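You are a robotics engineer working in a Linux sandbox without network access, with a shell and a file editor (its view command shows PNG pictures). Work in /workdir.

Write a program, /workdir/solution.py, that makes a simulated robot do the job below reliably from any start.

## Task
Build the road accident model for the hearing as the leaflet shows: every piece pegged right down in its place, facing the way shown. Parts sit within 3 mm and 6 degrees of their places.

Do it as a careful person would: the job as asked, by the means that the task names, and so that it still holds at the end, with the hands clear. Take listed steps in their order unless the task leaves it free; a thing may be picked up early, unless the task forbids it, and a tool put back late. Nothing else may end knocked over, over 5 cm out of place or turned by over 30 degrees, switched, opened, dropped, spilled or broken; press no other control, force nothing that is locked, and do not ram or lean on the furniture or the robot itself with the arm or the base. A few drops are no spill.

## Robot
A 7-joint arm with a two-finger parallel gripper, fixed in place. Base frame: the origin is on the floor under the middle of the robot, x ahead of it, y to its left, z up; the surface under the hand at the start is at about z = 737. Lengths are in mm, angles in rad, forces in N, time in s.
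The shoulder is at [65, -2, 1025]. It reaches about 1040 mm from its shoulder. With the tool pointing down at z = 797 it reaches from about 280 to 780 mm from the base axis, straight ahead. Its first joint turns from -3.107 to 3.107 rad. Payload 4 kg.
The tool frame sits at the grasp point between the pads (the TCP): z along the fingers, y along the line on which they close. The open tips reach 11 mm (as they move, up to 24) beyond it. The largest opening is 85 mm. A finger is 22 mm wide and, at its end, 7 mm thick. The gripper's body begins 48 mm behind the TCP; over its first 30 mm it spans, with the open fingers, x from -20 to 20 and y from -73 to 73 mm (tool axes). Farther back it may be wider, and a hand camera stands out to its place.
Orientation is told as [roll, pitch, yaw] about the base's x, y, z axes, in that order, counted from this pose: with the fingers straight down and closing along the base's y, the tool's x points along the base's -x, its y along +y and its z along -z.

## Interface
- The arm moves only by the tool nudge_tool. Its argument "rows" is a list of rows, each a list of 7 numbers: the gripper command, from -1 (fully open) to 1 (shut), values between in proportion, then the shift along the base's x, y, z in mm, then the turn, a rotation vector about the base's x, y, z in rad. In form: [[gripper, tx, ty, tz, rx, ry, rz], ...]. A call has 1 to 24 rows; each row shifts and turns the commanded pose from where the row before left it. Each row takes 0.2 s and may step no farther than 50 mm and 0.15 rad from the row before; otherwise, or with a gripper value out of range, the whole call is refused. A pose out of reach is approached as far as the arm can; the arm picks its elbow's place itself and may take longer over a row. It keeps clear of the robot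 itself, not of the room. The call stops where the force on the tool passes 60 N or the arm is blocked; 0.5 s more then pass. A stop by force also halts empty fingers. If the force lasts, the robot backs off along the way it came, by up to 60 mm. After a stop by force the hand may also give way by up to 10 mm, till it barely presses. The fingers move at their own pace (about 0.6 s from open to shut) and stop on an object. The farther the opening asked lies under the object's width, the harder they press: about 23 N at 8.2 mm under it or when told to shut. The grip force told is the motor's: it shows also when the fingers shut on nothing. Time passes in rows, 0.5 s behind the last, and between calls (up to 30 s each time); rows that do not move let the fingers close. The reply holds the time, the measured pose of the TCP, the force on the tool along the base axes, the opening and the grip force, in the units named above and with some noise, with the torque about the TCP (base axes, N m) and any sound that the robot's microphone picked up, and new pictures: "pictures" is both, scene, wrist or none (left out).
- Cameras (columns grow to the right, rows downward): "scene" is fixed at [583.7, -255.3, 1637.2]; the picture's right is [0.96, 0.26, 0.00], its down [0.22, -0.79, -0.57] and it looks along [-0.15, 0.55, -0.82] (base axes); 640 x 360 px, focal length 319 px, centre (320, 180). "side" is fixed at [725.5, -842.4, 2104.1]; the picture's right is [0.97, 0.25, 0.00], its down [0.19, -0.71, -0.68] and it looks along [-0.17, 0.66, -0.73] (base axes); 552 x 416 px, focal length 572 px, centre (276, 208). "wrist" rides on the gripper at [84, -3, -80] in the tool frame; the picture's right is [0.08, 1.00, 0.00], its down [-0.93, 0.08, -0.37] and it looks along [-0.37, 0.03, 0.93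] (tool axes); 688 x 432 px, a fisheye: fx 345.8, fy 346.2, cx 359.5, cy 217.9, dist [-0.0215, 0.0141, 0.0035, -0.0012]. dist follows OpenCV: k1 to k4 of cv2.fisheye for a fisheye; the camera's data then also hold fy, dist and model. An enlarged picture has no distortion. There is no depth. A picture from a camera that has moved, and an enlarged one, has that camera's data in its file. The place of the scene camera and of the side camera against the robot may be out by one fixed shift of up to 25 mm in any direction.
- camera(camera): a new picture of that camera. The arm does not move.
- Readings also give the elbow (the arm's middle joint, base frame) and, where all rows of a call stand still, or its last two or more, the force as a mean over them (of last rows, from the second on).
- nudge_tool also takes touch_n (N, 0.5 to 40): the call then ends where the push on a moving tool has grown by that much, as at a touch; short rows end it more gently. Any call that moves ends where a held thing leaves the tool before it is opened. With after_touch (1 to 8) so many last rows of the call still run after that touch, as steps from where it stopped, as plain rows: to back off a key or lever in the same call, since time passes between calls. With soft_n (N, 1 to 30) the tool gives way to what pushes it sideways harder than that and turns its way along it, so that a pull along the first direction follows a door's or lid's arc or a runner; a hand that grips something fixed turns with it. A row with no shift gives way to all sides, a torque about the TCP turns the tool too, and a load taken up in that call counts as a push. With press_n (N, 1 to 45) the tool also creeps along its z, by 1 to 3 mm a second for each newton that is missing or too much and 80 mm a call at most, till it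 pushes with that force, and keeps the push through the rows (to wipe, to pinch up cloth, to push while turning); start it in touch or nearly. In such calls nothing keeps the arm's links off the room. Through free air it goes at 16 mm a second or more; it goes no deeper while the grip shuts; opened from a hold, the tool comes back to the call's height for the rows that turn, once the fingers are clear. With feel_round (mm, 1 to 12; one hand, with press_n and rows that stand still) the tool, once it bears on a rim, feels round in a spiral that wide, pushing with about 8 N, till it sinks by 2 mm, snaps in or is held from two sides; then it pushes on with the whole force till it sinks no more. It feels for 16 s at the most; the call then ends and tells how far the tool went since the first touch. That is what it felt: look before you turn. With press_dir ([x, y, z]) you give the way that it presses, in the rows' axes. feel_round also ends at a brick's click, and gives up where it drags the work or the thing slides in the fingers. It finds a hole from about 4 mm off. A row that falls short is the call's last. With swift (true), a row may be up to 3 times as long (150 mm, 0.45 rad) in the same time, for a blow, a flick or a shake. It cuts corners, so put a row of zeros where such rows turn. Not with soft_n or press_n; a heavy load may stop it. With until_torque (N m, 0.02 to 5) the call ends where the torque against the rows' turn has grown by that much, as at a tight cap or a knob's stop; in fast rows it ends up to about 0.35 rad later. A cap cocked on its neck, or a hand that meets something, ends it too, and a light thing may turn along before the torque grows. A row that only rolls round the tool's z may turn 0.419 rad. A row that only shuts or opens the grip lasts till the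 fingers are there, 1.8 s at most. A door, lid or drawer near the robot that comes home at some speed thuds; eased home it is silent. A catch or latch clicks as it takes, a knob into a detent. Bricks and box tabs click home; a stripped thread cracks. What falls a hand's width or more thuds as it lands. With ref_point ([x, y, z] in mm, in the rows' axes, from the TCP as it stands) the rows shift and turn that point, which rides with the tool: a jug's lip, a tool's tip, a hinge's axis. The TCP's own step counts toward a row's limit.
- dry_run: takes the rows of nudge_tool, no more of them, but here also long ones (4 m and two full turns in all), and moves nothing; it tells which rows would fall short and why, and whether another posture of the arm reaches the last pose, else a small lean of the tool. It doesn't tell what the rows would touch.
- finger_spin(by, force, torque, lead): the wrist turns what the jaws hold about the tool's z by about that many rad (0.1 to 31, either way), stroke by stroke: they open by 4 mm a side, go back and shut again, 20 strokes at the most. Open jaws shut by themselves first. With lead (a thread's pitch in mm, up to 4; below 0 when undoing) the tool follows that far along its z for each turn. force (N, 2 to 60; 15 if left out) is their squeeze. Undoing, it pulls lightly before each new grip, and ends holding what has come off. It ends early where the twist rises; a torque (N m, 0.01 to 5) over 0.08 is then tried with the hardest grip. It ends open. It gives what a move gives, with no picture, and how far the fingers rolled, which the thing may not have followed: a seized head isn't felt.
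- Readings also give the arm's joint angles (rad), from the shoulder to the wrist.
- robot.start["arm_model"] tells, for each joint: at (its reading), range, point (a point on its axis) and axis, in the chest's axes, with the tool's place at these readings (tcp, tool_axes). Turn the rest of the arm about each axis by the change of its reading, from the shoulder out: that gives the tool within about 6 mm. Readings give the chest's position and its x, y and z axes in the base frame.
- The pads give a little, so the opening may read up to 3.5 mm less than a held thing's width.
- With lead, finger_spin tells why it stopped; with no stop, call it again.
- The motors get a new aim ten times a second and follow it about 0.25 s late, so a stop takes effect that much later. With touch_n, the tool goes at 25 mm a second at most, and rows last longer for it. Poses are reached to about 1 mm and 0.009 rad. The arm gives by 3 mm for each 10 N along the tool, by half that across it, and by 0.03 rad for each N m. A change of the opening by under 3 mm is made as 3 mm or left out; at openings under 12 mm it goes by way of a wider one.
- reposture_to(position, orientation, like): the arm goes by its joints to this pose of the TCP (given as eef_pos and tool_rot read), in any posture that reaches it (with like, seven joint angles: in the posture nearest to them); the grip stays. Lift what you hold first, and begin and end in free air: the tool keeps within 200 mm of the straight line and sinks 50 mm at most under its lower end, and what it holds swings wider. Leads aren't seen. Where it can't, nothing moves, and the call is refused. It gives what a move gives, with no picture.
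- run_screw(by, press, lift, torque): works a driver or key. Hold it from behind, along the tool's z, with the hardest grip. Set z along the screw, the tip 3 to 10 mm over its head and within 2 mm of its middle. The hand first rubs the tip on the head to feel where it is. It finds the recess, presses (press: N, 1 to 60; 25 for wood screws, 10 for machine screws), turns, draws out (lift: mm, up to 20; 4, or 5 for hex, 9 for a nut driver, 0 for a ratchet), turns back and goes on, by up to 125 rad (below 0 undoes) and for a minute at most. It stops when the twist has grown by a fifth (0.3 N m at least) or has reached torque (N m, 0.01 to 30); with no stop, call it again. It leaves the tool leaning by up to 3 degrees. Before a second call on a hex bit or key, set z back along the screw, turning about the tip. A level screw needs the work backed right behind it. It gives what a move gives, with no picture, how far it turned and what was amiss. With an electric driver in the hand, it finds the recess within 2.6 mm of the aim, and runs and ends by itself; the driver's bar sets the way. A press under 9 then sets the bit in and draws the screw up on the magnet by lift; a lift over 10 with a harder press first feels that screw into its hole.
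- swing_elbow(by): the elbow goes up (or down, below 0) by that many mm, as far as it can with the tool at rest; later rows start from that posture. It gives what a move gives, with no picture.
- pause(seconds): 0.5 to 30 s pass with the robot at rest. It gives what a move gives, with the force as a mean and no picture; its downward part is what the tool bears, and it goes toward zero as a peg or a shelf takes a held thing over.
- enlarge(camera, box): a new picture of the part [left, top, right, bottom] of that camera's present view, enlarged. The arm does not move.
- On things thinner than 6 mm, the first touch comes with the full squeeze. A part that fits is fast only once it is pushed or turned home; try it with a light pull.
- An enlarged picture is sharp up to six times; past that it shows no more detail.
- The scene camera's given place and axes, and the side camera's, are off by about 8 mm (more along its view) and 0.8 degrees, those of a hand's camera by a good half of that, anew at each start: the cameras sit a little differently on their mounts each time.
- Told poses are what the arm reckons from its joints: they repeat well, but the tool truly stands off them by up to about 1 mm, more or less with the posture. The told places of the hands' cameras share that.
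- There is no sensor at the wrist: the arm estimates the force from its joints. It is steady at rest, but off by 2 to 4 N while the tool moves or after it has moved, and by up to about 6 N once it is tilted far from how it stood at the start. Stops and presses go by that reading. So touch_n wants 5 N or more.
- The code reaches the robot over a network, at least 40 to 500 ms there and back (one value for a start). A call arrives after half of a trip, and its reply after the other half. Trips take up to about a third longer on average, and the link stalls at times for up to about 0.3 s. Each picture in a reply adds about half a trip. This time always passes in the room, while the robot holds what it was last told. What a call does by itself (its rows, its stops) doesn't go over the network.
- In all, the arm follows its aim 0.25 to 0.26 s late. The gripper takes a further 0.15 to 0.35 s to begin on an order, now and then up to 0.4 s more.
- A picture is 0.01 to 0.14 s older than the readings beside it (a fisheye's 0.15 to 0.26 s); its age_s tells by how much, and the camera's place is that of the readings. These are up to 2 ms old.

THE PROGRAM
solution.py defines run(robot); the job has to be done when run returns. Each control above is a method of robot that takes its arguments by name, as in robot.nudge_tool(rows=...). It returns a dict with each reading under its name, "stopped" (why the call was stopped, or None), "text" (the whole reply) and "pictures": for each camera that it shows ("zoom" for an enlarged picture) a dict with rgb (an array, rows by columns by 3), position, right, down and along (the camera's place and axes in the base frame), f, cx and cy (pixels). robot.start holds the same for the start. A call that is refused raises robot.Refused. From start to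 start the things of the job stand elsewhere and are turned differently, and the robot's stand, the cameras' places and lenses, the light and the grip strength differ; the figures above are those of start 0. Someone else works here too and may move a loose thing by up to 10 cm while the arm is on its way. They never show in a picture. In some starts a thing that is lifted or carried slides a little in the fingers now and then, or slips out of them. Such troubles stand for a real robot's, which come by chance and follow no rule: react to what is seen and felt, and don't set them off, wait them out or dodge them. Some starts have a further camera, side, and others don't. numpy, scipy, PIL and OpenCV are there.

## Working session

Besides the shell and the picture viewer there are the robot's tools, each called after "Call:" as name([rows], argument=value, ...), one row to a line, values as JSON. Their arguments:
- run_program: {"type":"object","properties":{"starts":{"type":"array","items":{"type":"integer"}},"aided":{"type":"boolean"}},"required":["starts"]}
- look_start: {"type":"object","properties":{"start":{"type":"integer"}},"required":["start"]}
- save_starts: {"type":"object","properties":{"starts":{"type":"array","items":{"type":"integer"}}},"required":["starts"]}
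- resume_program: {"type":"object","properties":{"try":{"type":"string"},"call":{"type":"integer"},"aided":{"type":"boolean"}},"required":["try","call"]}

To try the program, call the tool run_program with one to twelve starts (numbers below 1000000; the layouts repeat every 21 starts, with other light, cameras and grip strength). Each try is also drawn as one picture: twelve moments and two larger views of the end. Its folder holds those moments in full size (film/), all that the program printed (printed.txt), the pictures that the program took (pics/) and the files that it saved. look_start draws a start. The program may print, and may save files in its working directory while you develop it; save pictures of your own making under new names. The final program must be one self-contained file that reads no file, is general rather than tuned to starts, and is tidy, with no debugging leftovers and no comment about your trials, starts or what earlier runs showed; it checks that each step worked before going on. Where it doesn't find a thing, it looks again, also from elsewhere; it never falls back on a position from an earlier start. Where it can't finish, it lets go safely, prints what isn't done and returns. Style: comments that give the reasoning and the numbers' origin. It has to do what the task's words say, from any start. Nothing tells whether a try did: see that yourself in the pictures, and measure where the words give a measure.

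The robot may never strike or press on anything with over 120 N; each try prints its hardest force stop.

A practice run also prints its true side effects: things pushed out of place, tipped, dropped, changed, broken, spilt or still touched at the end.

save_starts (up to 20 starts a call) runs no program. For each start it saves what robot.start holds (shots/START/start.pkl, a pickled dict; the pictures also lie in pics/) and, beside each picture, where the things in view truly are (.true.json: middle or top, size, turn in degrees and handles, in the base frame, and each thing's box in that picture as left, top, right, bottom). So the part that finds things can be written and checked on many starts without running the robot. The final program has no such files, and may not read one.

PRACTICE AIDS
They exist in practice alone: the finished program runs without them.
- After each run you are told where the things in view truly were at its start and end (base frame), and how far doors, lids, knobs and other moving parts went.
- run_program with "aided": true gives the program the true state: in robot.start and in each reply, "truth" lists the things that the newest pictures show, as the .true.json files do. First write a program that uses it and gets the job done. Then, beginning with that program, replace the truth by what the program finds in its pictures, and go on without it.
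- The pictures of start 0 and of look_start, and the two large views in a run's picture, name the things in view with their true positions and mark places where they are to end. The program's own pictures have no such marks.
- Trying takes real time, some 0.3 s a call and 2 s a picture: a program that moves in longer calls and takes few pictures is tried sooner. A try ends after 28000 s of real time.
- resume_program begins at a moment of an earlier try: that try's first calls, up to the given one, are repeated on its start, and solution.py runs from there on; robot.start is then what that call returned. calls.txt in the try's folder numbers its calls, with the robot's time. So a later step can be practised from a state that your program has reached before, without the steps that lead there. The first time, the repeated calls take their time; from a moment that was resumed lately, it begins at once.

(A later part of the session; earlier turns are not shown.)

```bash
cd /workdir && cat src/55_kit.py src/60_see.py
```

```text
# ---------------------------------------------------------------- the kit's pieces
# A piece's origin lies between its pegs, on the face of the board that it stands on.
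# Vehicles head along +x; doors, awning, open side, signal lamps and lamp arm face -y.
# The sizes come from fitting these models to close pictures taken from all sides.

SIDES = (-1, 1)
ACROSS_X, ACROSS_Y, ACROSS_Z = np.eye(3)


class Kind:
    """A sort of piece: its model and the ways to grip it.

    A grip is (closing direction, middle between the pads, width, reluctance to use it).
    `twins` are the turns about z after which the piece looks the same."""

    def __init__(self, parts, pegs, grips, twins=(0.0,)):
        peg = turned([(1.2, -PEG_LENGTH), (2.9, -7.5), (2.9, 3.0 if len(pegs) == 2 else 1.0)], sides=10)
        self.shape = Shape(parts + [Solid(peg.points + place, "wood", smooth=True) for place in pegs])
        self.pegs, self.grips, self.twins, self.round = pegs, grips, twins, len(twins) > 2
        self.weight_at = np.average([part.points.mean(0) for part in parts], 0, [part.volume for part in parts])
        self.rests = self.find_rests()

    def lying(self, axes):
        """The pose with these axes that touches the plane z = 0 and has the centre of weight over the origin."""
        return frame(axes, -np.r_[axes[:2] @ self.weight_at, np.min(self.shape.hull @ axes[2])])

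    def find_rests(self):
        """The poses in which the piece can lie on the plane z = 0: hull faces under its centre of weight."""
        planes = Solid(self.shape.hull).planes
        heights = -(planes[:, :3] @ self.weight_at + planes[:, 3])
        rests = []
        for k in np.argsort(heights):
            down = planes[k, :3]
            under = np.all(planes[:, :3] @ (self.weight_at + heights[k] * down) + planes[:, 3] < 0.01)
            known = any(-down @ turn(UP * twin) @ rest[2, :3] > np.cos(20 * DEG)
                        for rest in rests for twin in self.twins)
            if under and not known and down[2] > -0.99:
                rests.append(self.lying(Rotation.align_vectors([-UP], [down])[0].as_matrix()))
        return rests


def vehicle(paint, length, width, waist, cabin, glass, axle):
    """Half length and width, the body's height, side outlines of cabin and glazing, and half the wheelbase."""
    roof = cabin[-1][1]
    parts = [block(length, width, (3, waist), paint, 3), prism(cabin, (1.5 - width, width - 1.5), paint),
             prism(glass, (1.25 - width, width - 1.25), "glass")]
    for end, side in itertools.product(SIDES, SIDES):
        parts.append(prism(6.3 * circle(14) + [end * axle, 6.7], (side * (width - 4), side * (width + 0.2)), "black"))
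        parts.append(block((end * (length - 1), end * (length + 1.5)), (side * (width - 9), side * (width - 3)),
                           (waist - 7.2, waist - 3.4), "white" if end > 0 else "red"))
    grips = [(ACROSS_Y, (x, 0, waist / 2 + 2), 2 * width, abs(x) / 8) for x in (0, -24, 24)]
    grips += [(ACROSS_Y, (-6, 0, roof - 7), 2 * width - 3, 3), (ACROSS_Z, (-1, 0, (roof + 3) / 2), roof - 3, 1)]
    return Kind(parts, PEG_PAIR, grips)


def car(paint):
    return vehicle(paint, 42, 17, 17.2, [(-38.6, 17), (17.8, 17), (5.4, 29), (-31, 29)],
                   [(-39, 19.4), (16.6, 19.4), (7.3, 27.3), (-32.6, 27.3)], 26.1)


def van():
    return vehicle("white", 49, 19, 21.8, [(-48, 21.3), (38.8, 21.3), (26.5, 43), (-48, 43)],
                   [(12.4, 25.6), (36.8, 25.6), (29.1, 39), (12.4, 39)], 30.4)


def hedge():
    grips = [(ACROSS_Y, (0, 0, 20), 16, 0), (ACROSS_X, (0, 0, 22), 60, 0.3), (ACROSS_Z, (0, 0, 18), 36, 1)]
    return Kind([block(30, 8, (0, 36), "hedge", 4)], PEG_PAIR, grips, (0.0, np.pi))


def shop():
    front = (-22.4, -21)
    parts = [block(37.9, 21.9, (0, 51.8), "brick"), block(35.3, 19.3, (51, 52.5), "slate"),
             block(36, (-29, -21.8), (38.9, 42.5), "yellow"),
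             block((-32.4, 12), front, (9.3, 35.5), "glass"), block((17.8, 33.2), front, (0, 34), "cream")]
    grips = [(ACROSS_X, (0, 0, 36), 76, 0), (ACROSS_X, (0, 0, 26), 76, 0.3),
             (ACROSS_Y, (0, -3.5, 41), 51, 2), (ACROSS_Z, (0, 0, 26), 52, 2)]
    return Kind(parts, PEG_PAIR, grips + [(ACROSS_Y, (22 * end, 0, 18), 44, 3) for end in SIDES])


def house():
    front = (-23.3, -22)
    roof = Solid([(37 * end, y, z) for end in SIDES for y, z in ((-24.8, 45.9), (24.8, 45.9), (0, 66))], "tile")
    parts = [block(35, 22.8, (0, 46.4), "cream"), roof, block(8, front, (0, 37.6), "hedge")]
    parts += [block((14 * side, 29 * side), front, (18.3, 37.6), "glass") for side in SIDES]
    grips = [(ACROSS_X, (0, 0, 51), 74, 0), (ACROSS_Y, (0, 0, 46), 49.6, 2.5), (ACROSS_X, (0, 0, 22), 70, 2)]
    return Kind(parts, PEG_PAIR, grips + [(ACROSS_Y, (20 * end, 0, 20), 46.6, 3) for end in SIDES])


def bus_shelter():
    parts = [block(31.9, 12.7, (0, 4), "steel"), block(31.9, (9.9, 12.7), (4, 43.3), "steel"),
             block(32.9, 13.9, (43.3, 47), "slate"), block(24, (2.5, 9.9), (4, 13), "bench")]
    parts += [block((29.2 * end, 31.9 * end), (-12.7, 12.7), (4, 43.3), "steel") for end in SIDES]
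    grips = [(ACROSS_X, (0, 0, 44), 66, 0), (ACROSS_Y, (0, 0, 45), 28, 1.5),
             (ACROSS_X, (0, 0, 20), 64, 2), (ACROSS_Z, (0, 0, 23.5), 47, 2)]
    return Kind(parts, PEG_PAIR, grips)


def round_grips(z, width, reluctance, count):
    return [(way, (0, 0, z), width, reluctance) for way in on_level(circle(2 * count)[:count])]


def traffic_light():
    parts = [turned([(7.9, 0), (7.9, 4)], "black", 20), turned([(2.5, 3), (2.5, 44)], "steel", 12),
             block(7, 6, (43, 75), "black", 1.5)]
    parts += [prism(4.2 * circle(12) + [0, z], (-7, -5), colour)
              for z, colour in ((49.6, "green"), (59.1, "yellow"), (68.6, "red"))]
    grips = [(ACROSS_X, (0, 0, 60), 14, 0), (ACROSS_Y, (0, -0.3, 60), 12.6, 0.5)]
    return Kind(parts, ONE_PEG, grips + round_grips(28, 5, 4, 2) + round_grips(2, 15.8, 5, 2))


def street_lamp():
    parts = [turned([(8, 0), (8, 3)], "zinc", 20), turned([(6, 2), (6, 26.6), (2.8, 30)], "zinc", smooth=True),
             turned([(2.8, 27), (2.6, 97)], "zinc", 12), block(6, (-26, 3), (96, 105), "zinc", 2)]
    grips = [(ACROSS_X, (0, -5, 101), 12, 0), (ACROSS_Y, (0, -11.5, 101), 29, 1.5)]
    return Kind(parts, ONE_PEG, grips + round_grips(60, 5.4, 3, 4) + round_grips(16, 12, 4, 4))


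def tree():
    parts = [turned([(7.9, 0), (7.9, 2.2)], "bark", 20), turned([(4.5, 1), (3.9, 37)], "bark", 12),
             turned([(7, 35), (20, 46), (20, 66), (7.6, 82)], "leaf", 24, smooth=True)]
    return Kind(parts, ONE_PEG, round_grips(56, 40, 0, 12) + round_grips(19, 8.4, 4, 6), tuple(np.arange(0, 360, 30) * DEG))


def make_kit():
    return {"blue car": car("blue"), "red car": car("red"), "yellow car": car("yellow"), "van": van(),
            "hedge": hedge(), "shop": shop(), "house": house(), "traffic light": traffic_light(),
            "street lamp": street_lamp(), "bus shelter": bus_shelter(), "tree": tree()}


def junction_shape():
    """The board with the edges of its print (kerbs, lawns and holes) as very thin plates."""
    parts = [block(*BOARD_HALF, (-BOARD_THICKNESS, -0.2), "road")]
    for x, y in itertools.product(SIDES, SIDES):
        for setback, level, colour in ((0, -0.1, "kerb"), (22.4, 0, "lawn")):
            parts.append(block((15 + x * (54.8 + setback), x * BOARD_HALF[0]),
                               (-15 + y * (59.7 + setback), y * BOARD_HALF[1]), (-1, level), colour))
    disc = turned([(3.15, -1), (3.15, 0.1)], sides=12).points
    return Shape(parts + [Solid(disc + hole, "black") for hole in HOLES], spacing=4.0)


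def peg_board_shape():
    return Shape([block(*PEG_BOARD_HALF, (-BOARD_THICKNESS, 0), "plank")], spacing=4.0)


# ---------------------------------------------------------------- the hand's shape


def tip_reach(opening):
    """The fingers swing on links 57.5 mm long: their tips lie 11 mm beyond the TCP when open, 24 when shut."""
    return np.sqrt(57.5 ** 2 - (opening / 2 - 5.7) ** 2) - 33.0


@functools.lru_cache(maxsize=None)
def gripper_shape(opening, camera=None):
    """Fingers, links and palm in the tool's axes; given the camera's place, also that and the wrist."""
    half, tip = opening / 2, tip_reach(opening)
    finger = [(half, tip), (half + 7.5, tip), (half + 14.5, tip - 7), (half + 15.5, tip - 38), (half, tip - 38)]
    links = [(half + 1, tip - 40), (half + 15, tip - 36), (half + 31, tip - 47), (63, -60), (69, -92), (7, -80)]
    parts = [Solid([(x * end, y * side, z) for y, z in outline for end in SIDES])
             for outline, x in ((finger, 11), (links, 20)) for side in SIDES]
    # The palm, the gripper's body, and the box on its side away from the camera.
    parts += [block(20, 44, (-100, -52)), block(38, 40, (-150, -96)), block((-55, -30), 36, (-122, -79))]
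    if camera is not None:
        x, y, z = camera
        parts += [turned([(50, -360), (50, -140)], sides=8), block((0, 82), 52, (-180, -135)),
                  block((36, x + 20), (y - 20, y + 20), (z - 40, z + 8))]
    return Shape(parts, spacing=10.0)


# ---------------------------------------------------------------- recognising things

# The usual colours of the kit's paints, measured with the road as mid grey.
PAINTS = {name: tones_of(shade_of(rgb)) for name, rgb in {
    "bark": (46, 30, 17), "bench": (88, 66, 44), "black": (50, 44, 40), "blue": (61, 82, 132),
    "brick": (95, 59, 43), "cream": (135, 122, 95), "glass": (40, 42, 44), "green": (49, 85, 42),
    "hedge": (51, 70, 46), "kerb": (179, 177, 169), "lawn": (128, 146, 99), "leaf": (58, 83, 47),
    "plank": (142, 119, 75), "red": (160, 50, 50), "road": (123, 123, 123), "slate": (68, 68, 67),
    "steel": (74, 72, 69), "tile": (129, 73, 57), "white": (179, 177, 171), "wood": (123, 103, 70),
    "yellow": (184, 161, 54), "zinc": (132, 132, 130)}.items()}

# True poses reach a likeness of 0.6 to 0.95 and false ones seldom 0.4. A board reaches less, as things stand on it.
DOUBTFUL = 0.3
RECOGNISED = 0.5
CERTAIN = 0.7
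BOARD_RECOGNISED = 0.38

# How far a fit may depart from its first pose: three shifts and three turns.
STANDING = np.array([10, 10, 0.4, 0.002, 0.002, 0.3])
NUDGED = np.array([3, 3, 1, 0.001, 0.001, 0.01])
ANY_LEVEL = np.array([40, 40, 20, 0.01, 0.01, 0.3])
FREE = np.array([10, 10, 10, 0.3, 0.3, 0.3])
# Between the pads a piece can slide along the tool's x and z and turn about its y; held by edges, it can sit cocked.
SLIDING = np.array([5, 0.5, 5, 0.005, 0.005, 0.01])
PIVOTING = np.array([5, 0.5, 5, 0.01, 0.3, 0.015])
COCKED = np.array([5, 0.5, 5, 0.1, 0.01, 0.03])


class Thing:
    """A shape with its pose in the room."""

    def __init__(self, shape, pose=None):
        self.shape, self.pose = shape, pose

    @property
    def middle(self):
        return carry(self.pose, self.shape.middle)

    def surroundings(self, margin):
        return carry(self.pose, self.shape.box + margin * np.sign(self.shape.box - self.shape.middle))


class Sight:
    """A picture together with the known things that may hide what is looked for."""

    def __init__(self, view, others=()):
        self.view = view
        self.covers = list(others)
        if view.tool is not None:
            self.covers.append(Thing(gripper_shape(round(np.clip(view.opening, 0, FULL_OPENING))), view.tool))

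    def blind(self):
        """The pixels on those things, and a frame that stands for all outside the picture."""
        view = self.view
        mask = np.ones(view.rgb.shape[:2], np.uint8)
        mask[1:-1, 1:-1] = 0
        for thing in self.covers:
            for part in thing.shape.parts:
                local = carry(inv(view.pose) @ thing.pose, part.points)
                if local[:, 2].min() > 5:
                    cv2.fillConvexPoly(mask, cv2.convexHull(np.int32(view.lens(local).round())), 1)
        return cv2.dilate(mask, np.ones((7, 7))) > 0

    def indices(self, pixels):
        columns, rows = np.moveaxis(np.clip(pixels + 0.5, 0, self.view.size - 1).astype(np.int32), -1, 0)
        return rows, columns

    def find_edges(self, shape, marks, pose, reach):
        """Looks across each mark for the picture's edge, preferring one within `reach` mm.

        Gives each edge's offset in mm, how that changes with a nudge of the pose, and how much it counts."""
        view = self.view
        pixels = view.project(carry(pose, shape.marks[marks]))
        along = unit(view.project(carry(pose, shape.marks[marks] + 0.5 * shape.tangents[marks])) - pixels)
        across = along[:, ::-1] * [1, -1]
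        scale = np.median(view.focal[0] / norm(carry(pose, shape.marks[marks]) - view.eye, axis=1))
        reach = max(reach * scale, 1.0)
        step = max(0.5, reach / 15)
        offsets = np.arange(-3 * reach - 1, 3 * reach + 1, step)
        profiles = sum(view.sample((pixels + side * along)[:, None] + across[:, None] * offsets[:, None], view.shade)
                       for side in (-1.5, 0, 1.5)) / 3
        slope = norm(np.gradient(profiles, step, axis=1), axis=2)
        before, here, after = slope[:, :-2], slope[:, 1:-1], slope[:, 2:]
        # An edge counts half at a slope of 4 % a pixel; grain and soft shadows stay well under that.
        merit = (here > before) * (here >= after) * here / (here + 0.04) * np.exp(-0.5 * (offsets[1:-1] / reach) ** 2)
        best = np.arange(len(marks)), merit.argmax(1)
        peak = np.clip((after[best] - before[best]) / (2 * here[best] - before[best] - after[best] + 1e-9), -1, 1)
        moves = [view.project(carry(nudged(pose, 1e-4 * way), shape.marks[marks])) - pixels for way in np.eye(6)]
        return ((offsets[1:-1][best[1]] + peak * step / 2) / scale, np.sum(moves * across, -1).T / (1e-4 * scale),
                merit[best] ** 2 * shape.lengths[marks])

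    def weigh(self, poses, aspects, slack):
        """For each pose: the length of outline that is met by edges and that is in view, then the same
        for the area in the right colour, and the whole length."""
        view = self.view
        points, lengths, areas, paints = aspects
        count = lengths.shape[1]
        local = carry_each(inv(view.pose) @ poses, points)
        pixels = view.lens(local)
        rows, columns = self.indices(pixels[:, count:])
        seen = ~self.blind[rows, columns]
        run = pixels[:, :count] - pixels[:, count:2 * count]
        way = np.int32(np.round(np.arctan2(run[..., 1], run[..., 0]) * 8 / np.pi)) % 8
        gaps = view.edge_distances[way, rows[:, :count], columns[:, :count]]
        met = np.exp(-0.5 * (gaps / (0.8 + slack * view.focal[0] / np.maximum(local[:, :count, 2], 20))) ** 2)
        # Strong colours vary most with light and gloss; brightness varies with the side that is seen.
        spread = (0.06 + 0.14 * norm(paints[..., :2], axis=-1, keepdims=True)) * [1, 1, 0] + [0, 0, 0.35]
        unlike = np.sum(((view.tones[rows[:, count:], columns[:, count:]] - paints) / spread) ** 2, -1)
        edge, area = lengths * seen[:, :count], areas * seen[:, count:]
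        return np.array([values.sum(1) for values in (edge * met, edge, area / (1 + (unlike / 7) ** 2), area, lengths)])


def fit(shape, pose, sights, freedom, reach=2.5, pivot=None):
    """Draws a pose onto the edges in the pictures, searching ever nearer.

    `freedom` counts in the axes of the pose `pivot`, by default the thing's own."""
    pivot = pose if pivot is None else pivot
    pivot_on_thing = inv(pose) @ pivot

    def departure(candidate):
        change = inv(pivot) @ candidate @ pivot_on_thing
        return np.r_[change[:3, 3], turn_of(change)] / freedom

    for width in np.geomspace(reach, 0.3, 5):
        outlines = [shape.outline(carry(inv(pose), sight.view.eye)) for sight in sights]
        for _ in range(3):
            slopes = [np.array([departure(nudged(pose, 1e-5 * way)) - departure(pose) for way in np.eye(6)]).T / 1e-5]
            gaps = [-departure(pose)]
            for sight, marks in zip(sights, outlines):
                marks = marks[~sight.blind[sight.indices(sight.view.project(carry(pose, shape.marks[marks])))]]
                if len(marks):
                    offsets, moves, merits = sight.find_edges(shape, marks, pose, width)
                    # Errors are alike along an edge, so about 10 mm of it make one measurement.
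                    weights = np.sqrt(merits / 10) / width
                    slopes.append(moves * weights[:, None])
                    gaps.append(offsets * weights)
            pose = nudged(pose, np.linalg.lstsq(np.vstack(slopes), np.concatenate(gaps), rcond=None)[0])
    return pose


def aspect(shape, eye, count):
    """How a shape looks from an eye, as `count` marks on its outline and as many patches on its faces.

    Gives the points (the marks moved along their edges, the marks, the patches),
    each mark's length, and each patch's area and paint."""
    marks = shape.outline(eye)
    lengths = shape.lengths[marks] * norm(np.cross(shape.tangents[marks], unit(shape.marks[marks] - eye)), axis=1)
    marks = marks[np.searchsorted(np.cumsum(lengths), (np.arange(count) + 0.5) / count * lengths.sum())]
    # Rays are spread evenly (by the golden ratio) over the shape's extent round the line of sight.
    # That is mapped stereographically, since a board seen from close by reaches behind the eye.
    axes = turn(swing(UP, unit(shape.middle - eye + 1e-3)))
    ways = unit(shape.hull - eye) @ axes
    extent = 2 * ways[:, :2] / (1 + ways[:, 2:])
    size = np.ptp(extent, axis=0)
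    spread = extent.min(0) + size * ((np.arange(8 * count)[:, None] + 0.5) * [1 / (8 * count), 0.618034] % 1)
    rays = unit(np.c_[spread, 1 - dot(spread, spread) / 4]) @ axes.T
    ranges, parts = shape.hit(eye, rays)
    hits = np.nonzero(np.isfinite(ranges))[0]
    area = np.prod(size * norm(shape.middle - eye)) * len(hits) / len(rays)
    hits = hits[np.arange(count) * len(hits) // count]
    points = np.vstack([shape.marks[marks] + shape.tangents[marks], shape.marks[marks],
                        eye + rays[hits] * ranges[hits, None]])
    return [np.float32(values) for values in (points, np.full(count, lengths.sum() / count), np.full(count, area / count),
                                              [PAINTS[shape.colours[part]] for part in parts[hits]])]


def total(sums, doubt=0.4):
    """The share of the outline met times the share of colour matched.

    What is hidden counts, with the weight `doubt`, as no better than chance (0.15)."""
    met, length, matched, area, whole = sums
    seen = length / whole
    trust = seen / (seen + doubt * (1 - seen))
    return trust * met / (length + 1e-6) * matched / (area + 1e-6) + (1 - trust) * 0.15


def likeness(shape, pose, sights, doubt=0.4, count=250):
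    """How well the pictures show the shape in this pose, from 0 to 1."""
    sums = 0
    for sight in sights:
        seen = aspect(shape, carry(inv(pose), sight.view.eye), count)
        sums = sums + sight.weigh(pose[None], [values[None] for values in seen], 0.5)
    return float(total(sums, doubt)[0])


def rough_likeness(shape, poses, sights, slack):
    """The same for many poses at once, with edges counted within `slack` mm.

    Directions of view within about 10 degrees share one aspect, which is kept."""
    scores = []
    for batch in np.array_split(poses, len(poses) // 4000 + 1):
        sums = 0
        for sight in sights:
            eyes = np.einsum("nij,ni->nj", batch[:, :3, :3], sight.view.eye - batch[:, :3, 3]) - shape.middle
            keys = np.c_[6 * unit(eyes), 2 * np.log(norm(eyes, axis=1))].round().astype(int)
            _, examples, which = np.unique(keys @ 32 ** np.arange(4), return_index=True, return_inverse=True)
            keys = [tuple(key) for key in keys[examples]]
            for key in set(keys) - set(shape.aspects):
                shape.aspects[key] = aspect(shape, shape.middle + unit(np.array(key[:3])) * np.exp(key[3] / 2), 32)
            aspects = [np.array(values)[which] for values in zip(*map(shape.aspects.get, keys))]
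            sums = sums + sight.weigh(batch, aspects, slack)
        scores.append(total(sums))
    return np.concatenate(scores)


def best_distinct(shape, poses, scores, count, apart):
    """The best poses, no two of which put the shape's box within `apart` mm of the same place."""
    poses = poses[np.argsort(-scores)[:5000]]
    boxes = carry_each(poses, shape.box)
    left, chosen = np.ones(len(poses), bool), []
    while left.any() and len(chosen) < count:
        chosen.append(left.argmax())
        left &= norm(boxes - boxes[chosen[-1]], axis=2).max(1) > apart
    return poses[chosen]


def candidates(shape, seeds, sights, freedom, slack=3.0, breadth=24):
    """Likely poses near the seeds, which lie about 1.5 `slack` apart, as (likeness, pose), the best first.

    The best seeds climb by random steps that shrink; the best of those are fitted to the edges."""
    dice = np.random.default_rng(0)
    poses = best_distinct(shape, seeds, rough_likeness(shape, seeds, sights, slack), breadth, 3 * slack)
    for width in np.geomspace(slack, slack / 3, 6):
        spread = np.minimum(0.7 * width / np.repeat([1, 0.6 * shape.radius], 3), freedom / 3)
        steps = dice.normal(0, spread, (60, 6)) * (np.arange(60) > 0)[:, None]
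        about_middle = [frame(turn(step[3:]), shape.middle + step[:3]) @ frame(None, -shape.middle) for step in steps]
        tries = poses[:, None] @ np.array(about_middle)
        scores = rough_likeness(shape, tries.reshape(-1, 4, 4), sights, width).reshape(len(poses), -1)
        poses = tries[np.arange(len(poses)), scores.argmax(1)]
    poses = [fit(shape, pose, sights, freedom, slack / 2)
             for pose in best_distinct(shape, poses, scores.max(1), breadth // 8, 2 * slack)]
    return sorted(((likeness(shape, pose, sights), pose) for pose in poses), key=first, reverse=True)


def search(*arguments, **options):
    return candidates(*arguments, **options)[0]


def follow_in_hand(shape, held, sight, knocked):
    """A gripped piece's pose in the tool's axes, given the last one.

    One picture tells little about depth and pitch, so a change is believed only if it fits clearly better.
    Slides are common; a turn between the pads is looked for only after a knock or if nothing else fits."""
    tool, sights = sight.view.tool, [sight]
    pads, expected = tool @ frame(None, 12 * UP), tool @ held
    found = [(likeness(shape, expected, sights), expected)]
    for margin, freedom, axis, most in ((0.02, SLIDING, UP, 0), (0.06, PIVOTING, ACROSS_Y, 30), (0.06, COCKED, ACROSS_X, 10)):
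        seeds = np.array([pads @ frame(turn(axis * angle * DEG), (x, 0, z)) @ inv(pads) @ expected
                          for x in range(-14, 15, 2) for z in range(-12, 17, 2) for angle in range(-most, most + 1, 2)])
        for start in (expected, *best_distinct(shape, seeds, rough_likeness(shape, seeds, sights, 1.2), 5, 3)):
            pose = fit(shape, start, sights, freedom, 1.5, pads)
            change = inv(pads) @ pose @ inv(expected) @ pads
            doubt = margin + 0.004 * norm(change[:3, 3]) + 0.5 * norm(turn_of(change))
            found.append((likeness(shape, pose, sights) - doubt, pose))
        score, pose = max(found, key=first)
        if score > RECOGNISED and not knocked:
            break
    return inv(tool) @ pose if score > 0.3 else held


def spread_out(plane, half_size, step, yaws, rests=(np.eye(4),)):
    """Poses on a grid over a plane, in each of the rests at each of the turns."""
    turns = np.array([flat(0, 0, 0, yaw) @ rest for yaw in yaws for rest in rests])
    grid = np.stack(np.meshgrid(*[np.arange(-half, half + 0.1, step) for half in half_size]), -1).reshape(-1, 2)
    poses = np.tile(np.float32(turns), (len(grid), 1, 1, 1))
    poses[..., :2, 3] += grid[:, None]
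    return np.float32(plane) @ poses.reshape(-1, 4, 4)
```

```bash
cd /workdir && cat src/70_work.py
```

```text
# ---------------------------------------------------------------- the workplace


class Piece(Thing):
    """A piece with its place on the board. Its pose is None while unknown; `near` is then where to look first."""

    def __init__(self, name, kind, place):
        super().__init__(kind.shape)
        self.name, self.kind, self.place = name, kind, place
        self.near = None
        self.placed = self.missing = False
        self.rests_tried, self.bad_grasps, self.bad_releases = [], [], []

    def lose(self):
        if self.pose is not None:
            self.near, self.pose, self.placed = self.middle, None, False

    def sits_at(self, goal):
        """Pegs that are right down in their holes fix a piece far more closely than the task's 3 mm,
        so sideways it is enough to tell the right holes from others."""
        miss = inv(goal) @ self.pose
        turned_by = 0 if self.kind.round else abs(wrap(yaw_of(miss) - np.array(self.kind.twins))).min()
        down = abs(carry(miss, self.kind.pegs)[:, 2] + 1).max() < 3.5
        return down and norm(miss[:2, 3]) < 4 and turned_by < 4.5 * DEG and miss[2, 2] > np.cos(4.5 * DEG)


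class Relief:
    """The height of whatever stands at each place on the table."""

    CELL = 2.0
    CELLS = 800

    def __init__(self, middle, floor, things):
        self.to_cells = (flat(self.CELLS / 2, self.CELLS / 2) @ np.diag([1 / self.CELL, 1 / self.CELL, 1, 1])
                         @ flat(*-middle[:2]))
        self.floor = floor
        self.maps = {0: np.full((self.CELLS, self.CELLS), floor, np.float32)}
        parts = [carry(self.to_cells @ thing.pose, part.points) for thing in things for part in thing.shape.parts]
        for top, points in sorted(((points[:, 2].max(), points) for points in parts), key=first):
            cv2.fillConvexPoly(self.maps[0], cv2.convexHull(np.int32(points[:, :2])), float(top))

    def heights_over(self, poses, points, margin=0):
        """For each pose and point, how far it lies above everything within `margin` of it."""
        if margin not in self.maps:
            size = 2 * round(margin / self.CELL) + 1
            self.maps[margin] = cv2.dilate(self.maps[0], cv2.getStructuringElement(cv2.MORPH_ELLIPSE, (size, size)))
        x, y, z = np.float32(self.to_cells[:3] @ poses).transpose(1, 0, 2) @ np.float32(on_level(points, 1).T)
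        return z - self.maps[margin].take(np.int32(y) * self.CELLS + np.int32(x), mode="clip")

    def clearance(self, poses, points, margin):
        return self.heights_over(poses, points, margin).min(1)


class Workplace:
    """What is known of the things on the table, and the ways to look for them."""

    def __init__(self, robot, arm, camera):
        self.robot, self.arm, self.camera = robot, arm, camera
        kit = make_kit()
        self.pieces = [Piece(name, kit[name], flat(x, y, 0, facing * DEG)) for name, x, y, facing in LEAFLET]
        self.board = Thing(junction_shape())
        self.peg_board_shape = peg_board_shape()
        self.peg_boards = []
        self.level = TABLE_LEVEL + BOARD_THICKNESS

    def known(self, but=None):
        return [piece for piece in self.pieces if piece is not but and piece.pose is not None]

    def sights(self, views, of=None):
        """The pictures, with the pieces that may hide `of`: all, or if its place is known, those not behind it."""
        def in_front(piece, view):
            return of is None or of.pose is None or norm(piece.middle - view.eye) < norm(of.middle - view.eye) + 15

        return [Sight(view, [piece for piece in self.known(of) if in_front(piece, view)]) for view in views]

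    def is_home(self, piece):
        return piece.pose is not None and piece.sits_at(self.board.pose @ piece.place)

    def relief(self, but):
        return Relief(self.board.middle, self.level - BOARD_THICKNESS, [self.board, *self.peg_boards, *self.known(but)])

    def move_board(self, pose):
        self.board.pose = pose
        for piece in self.pieces:
            if piece.placed:
                piece.pose = pose @ piece.place

    def round_about(self, point, bearings):
        """Places on the table at these angles beside a point, as seen from the shoulder, at mid reach."""
        return [np.r_[carry(flat(*self.arm.shoulder, self.arm.bearing(point) + bearing), (640, 0, 0))[:2], self.level]
                for bearing in bearings]

    def overlook(self, shape, point, others):
        """Looks down on half a metre of table for a board; gives its pose or None."""
        plane = flat(*point[:2], self.level)
        roll = np.clip(self.arm.roll(self.arm.pose), -2.2, 2.2)
        views = self.camera.look_at(carry(plane, on_level(300 * circle(8))), 400, [roll], slant=0)
        if not views:
            return None
        seeds = spread_out(plane, (216, 216), 12, np.arange(0, 360, 6) * DEG)
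        freedom = STANDING if self.camera.gain is not None else ANY_LEVEL
        score, pose = search(shape, seeds, [Sight(views[0], others)], freedom, slack=8)
        return pose if score > BOARD_RECOGNISED else None

    def hints_of_board(self):
        """Where to look for the junction board: where it was, where a fixed camera sees it, then all round."""
        if self.board.pose is not None:
            yield self.board.middle
        for name in sorted({"scene", "side"} & set(self.robot.start["pictures"])):
            view = View(self.robot.camera(camera=name)["pictures"][name])
            seeds = spread_out(flat(400, 0, self.level), (450, 800), 25, np.arange(0, 360, 8) * DEG)
            score, pose = search(self.board.shape, seeds, [Sight(view)], ANY_LEVEL, slack=16, breadth=48)
            if score > BOARD_RECOGNISED:
                yield pose[:3, 3]
        yield from self.round_about(self.arm.pose[:3, 3], (0, -0.5, 0.5, -1, 1, -1.5, 1.5))

    def calibrate(self, board):
        """Finds the hand camera's mounting error, its colour balance and the level of the boards.

        Five well different views of the holes tell an error of the mount from one of the board."""
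        sightings = []
        side = np.sign(self.arm.roll(self.arm.pose))
        for roll, slant, distance in ((2.2, 0, 380), (1.1, 0.5, 280), (0, 0.3, 330), (-1.1, 0.5, 280), (-2.2, 0.1, 300)):
            for view in self.camera.look_at(carry(board, 1.15 * HOLES), distance, [side * roll], slant):
                sightings.append(sight_holes(view, search(self.board.shape, board[None], [Sight(view)], FREE, 8, 8)[1]))
        if len(sightings) < 4 or min(len(numbers) for _, numbers, _ in sightings) < 6:
            return False
        correction, board, misfit = solve_mount(sightings, board)
        if misfit > 0.4:  # about 0.15 mm when all is well
            return False
        self.camera.correction, self.level = correction, board[2, 3]
        self.camera.gain = white_balance([view for view, _, _ in sightings], board)
        self.move_board(board)
        return True

    def measure_board(self, views, wide=False):
        """Follows the board in these pictures; wide ones are also searched, in case it has been moved.

        The arm's own error of up to 1 mm changes with its posture; measuring from the posture
        in which a piece goes in takes it out."""
        shape, sights = self.board.shape, self.sights(views)
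        last = flat(*self.board.pose[:2, 3], self.level, yaw_of(self.board.pose))
        # Most of the board lies outside a close picture, so only what is in view counts.
        judge = functools.partial(likeness, shape, sights=sights, doubt=0.02, count=1000)
        pose = fit(shape, last, sights, NUDGED)
        if wide and judge(pose) < 0.8:
            other = search(shape, spread_out(last, (130, 130), 7, np.arange(-45, 46, 3) * DEG), sights, STANDING, 5)[1]
            pose = other if judge(other) > judge(pose) + 0.1 else pose
        found = judge(pose) > RECOGNISED
        if found:
            self.move_board(pose)
        return found

    def find_board(self):
        for hint in self.hints_of_board():
            pose = self.overlook(self.board.shape, hint, [])
            if pose is None:
                continue
            if self.camera.gain is None:
                if self.calibrate(pose):
                    return
            else:
                self.move_board(pose)
                if self.measure_board(self.camera.look_at(self.board.surroundings(10), 340)):
                    return
        raise Stuck("the junction board was not found")

    def survey(self):
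        """Finds the boards, and the pieces that stand pegged on the peg boards."""
        waiting = [piece for piece in self.pieces if piece.pose is None or not piece.rests_tried]
        # Of two pieces that look the same, the one that has not been touched is the one still on a peg board.
        waiting.sort(key=lambda piece: len(piece.rests_tried))
        for piece in waiting:
            piece.lose()
        self.find_board()
        self.peg_boards, pictures = [], []
        for point in self.round_about(self.board.middle, (-0.6, 0.6, -0.9, 0.9, -0.3, 0.3, -1.3, 1.3)):
            pose = self.overlook(self.peg_board_shape, point, [self.board, *self.peg_boards])
            if pose is not None:
                self.peg_boards.append(Thing(self.peg_board_shape, pose))
                pictures.append(self.camera.look_at(self.peg_boards[-1].surroundings(15) + 35 * UP, 310))
            if len(self.peg_boards) == 2:
                break
        for piece in waiting:
            # Pairs of holes run along a peg board's edges; a single peg turns freely.
            yaws = np.arange(0, 360 / len(piece.kind.twins), 90 if len(piece.kind.pegs) == 2 else 30) * DEG
            found = [search(piece.shape, spread_out(board.pose, PEG_BOARD_HALF - 15, 4.5, yaws),
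                            self.sights(views), STANDING) for board, views in zip(self.peg_boards, pictures) if views]
            score, pose = max(found, key=first, default=(0, None))
            piece.pose = pose if score > RECOGNISED else None

    def confirm(self, piece, views):
        """Follows a piece that should lie where it is thought to; tells whether it does."""
        sights = self.sights(views, piece)
        pose = fit(piece.shape, piece.pose, sights, STANDING, pivot=flat(*piece.middle))
        found = likeness(piece.shape, pose, sights) > RECOGNISED
        if found:
            piece.pose = pose
        return found

    def resting_poses(self, piece, point, half_width, step):
        """All ways to stand in holes, to lie on the ground or to lean over a step, round a point."""
        kind, relief, yaws = piece.kind, self.relief(piece), np.arange(0, 360, 15) * DEG
        body = piece.shape.marks[::len(piece.shape.marks) // 50]
        plane, found = flat(*point[:2]), []
        for rest in (np.eye(4), kind.lying(np.eye(3)), *kind.rests):
            poses = spread_out(plane, (half_width, half_width), step, yaws, [rest])
            # Each is lifted onto whatever lies under its centre of weight.
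            flattened = np.diag(np.float32([1, 1, 0, 1])) @ poses
            poses[:, 2, 3] -= relief.clearance(flattened, [kind.weight_at], 0)
            found.append(poses)
            # On uneven ground it also leans, in the way that brings its centre of weight lowest.
            poses = poses[np.ptp(relief.heights_over(flattened, body), axis=1) > 5]
            leans = [frame(turn(angle * DEG * axis @ rest[:3, :3]), kind.weight_at) @ frame(None, -kind.weight_at)
                     for axis in on_level(circle(8)) for angle in (12, 24, 38)]
            leaning = poses @ np.float32(leans)[:, None]
            gaps = np.array([relief.clearance(series, body, 0) for series in leaning])
            leaning[..., 2, 3] -= gaps
            found.append(leaning[gaps.argmax(0), np.arange(len(poses))])
        return np.vstack(found)

    def is_supported(self, piece, pose):
        """Whether a pose neither floats in the air nor cuts into a board or the table."""
        marks = piece.shape.marks
        ground = Relief(self.board.middle, self.level - BOARD_THICKNESS, [self.board, *self.peg_boards])
        sunk = ground.heights_over([pose], marks[marks[:, 2] > 0]) < -4
        return sunk.mean() < 0.08 and self.relief(piece).clearance([pose], marks, 4)[0] < 4

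    def identify(self, piece, sights):
        """The likeness and the whole pose of a piece that lies within a few centimetres of where it is thought to."""
        shape, middle = piece.shape, piece.middle

        def best():
            return max([find for find in found if self.is_supported(piece, find[1])], key=first, default=(0, piece.pose))

        pose = fit(shape, piece.pose, sights, FREE)
        found = [(likeness(shape, pose, sights), pose)]
        found += candidates(shape, self.resting_poses(piece, middle, 28, 4), sights, FREE, 3, 48)
        if best()[0] < CERTAIN:
            # It may lean on something, in any way: 3000 random turns lie about 10 degrees apart.
            turns = [frame(axes, UP * rise) @ frame(None, -shape.middle)
                     for axes in Rotation.random(3000, 0).as_matrix() for rise in range(-10, 26, 7)]
            found += candidates(shape, spread_out(flat(*middle), (14, 14), 7, [0], turns), sights, FREE, 4.5, 96)
        # A piece looks much the same when turned about its own upright.
        found += candidates(shape, spread_out(best()[1], (0, 0), 1, np.arange(0, 360, 15) * DEG), sights, FREE, 2, 32)
        return best()

    def examine(self, piece):
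        """Measures a piece's whole pose from three sides; loses the piece if it is not about where it should be."""
        for _ in range(2):
            middle = piece.middle
            views = self.camera.look_at(piece.surroundings(35), 240)
            if views and self.board.shape.gap(carry(inv(self.board.pose), [middle]) * [1, 1, 0])[0] < 1:
                self.measure_board(views)
            score, piece.pose = self.identify(piece, self.sights(views, piece)) if views else (0, piece.pose)
            # Found off the pictures' middle, it may reach out of them, so they are taken again.
            if score < DOUBTFUL or norm(piece.middle - middle) < 20:
                break
        if score < RECOGNISED:
            piece.lose()
            piece.near = middle

    def spot(self, piece, views, point):
        """Likely poses within 150 mm of a point, the best first.

        Searching tile by tile keeps a patch that is rich in edges from crowding out the others."""
        for view, board in itertools.product(views, [self.board, *self.peg_boards]):
            view.ignore_edges_of(board)
        sights, found = self.sights(views), []
        for tile in itertools.product((-117, -39, 39, 117), repeat=2):
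            found += candidates(piece.shape, self.resting_poses(piece, point[:2] + tile, 36, 6), sights, FREE, 4, 23)
        return sorted(found, key=first, reverse=True)

    def hunt(self, piece, point):
        """Looks round a point for a piece lying in any way; tells whether it was found."""
        views = self.camera.look_at(on_level(point[:2] + 190 * circle(8), self.level), 340, slant=0.4)
        examined = []
        for score, pose in self.spot(piece, views, point) if views else []:
            middle = carry(pose, piece.shape.middle)
            if score > DOUBTFUL and len(examined) < 2 and all(norm(middle - other) > 30 for other in examined):
                examined.append(middle)
                piece.pose = pose
                self.examine(piece)
                if piece.pose is not None:
                    return True
        return False

    def find(self, piece):
        """Looks for a lost piece: where it was last, on the peg boards, then all over the table."""
        start = self.board.middle if piece.near is None else piece.near
        if piece.near is not None and self.hunt(piece, start):
            return
        self.survey()
        places = [carry(self.board.pose, (x, y, 0)) for x in range(-500, 501, 250) for y in (-125, 125)]
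        for point in sorted(places, key=lambda place: norm(place - start)):
            if piece.pose is not None or self.hunt(piece, point):
                return
        piece.near, piece.missing = start, True

    def find_all(self):
        """No move is planned while a piece that could be in the way is unaccounted for."""
        for piece in self.pieces:
            if piece.pose is None and not piece.missing:
                self.find(piece)

    def inspect(self):
        """Checks the whole model from three sides; a doubtful piece gets a closer look before it counts as wrong."""
        views = self.camera.look_at(self.board.surroundings(20) + 30 * UP, 340)
        if not self.measure_board(views, wide=True):
            self.find_board()
            views = self.camera.look_at(self.board.surroundings(20) + 30 * UP, 340)
        for piece in [piece for piece in self.pieces if piece.placed]:
            facings = spread_out(piece.pose, (0, 0), 1, np.arange(4) * np.pi / 2)
            score, piece.pose = search(piece.shape, facings, self.sights(views, piece), STANDING, 2, 32)
            if score < RECOGNISED or not self.is_home(piece):
                piece.placed = False
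                self.examine(piece)
                piece.placed = self.is_home(piece)
```

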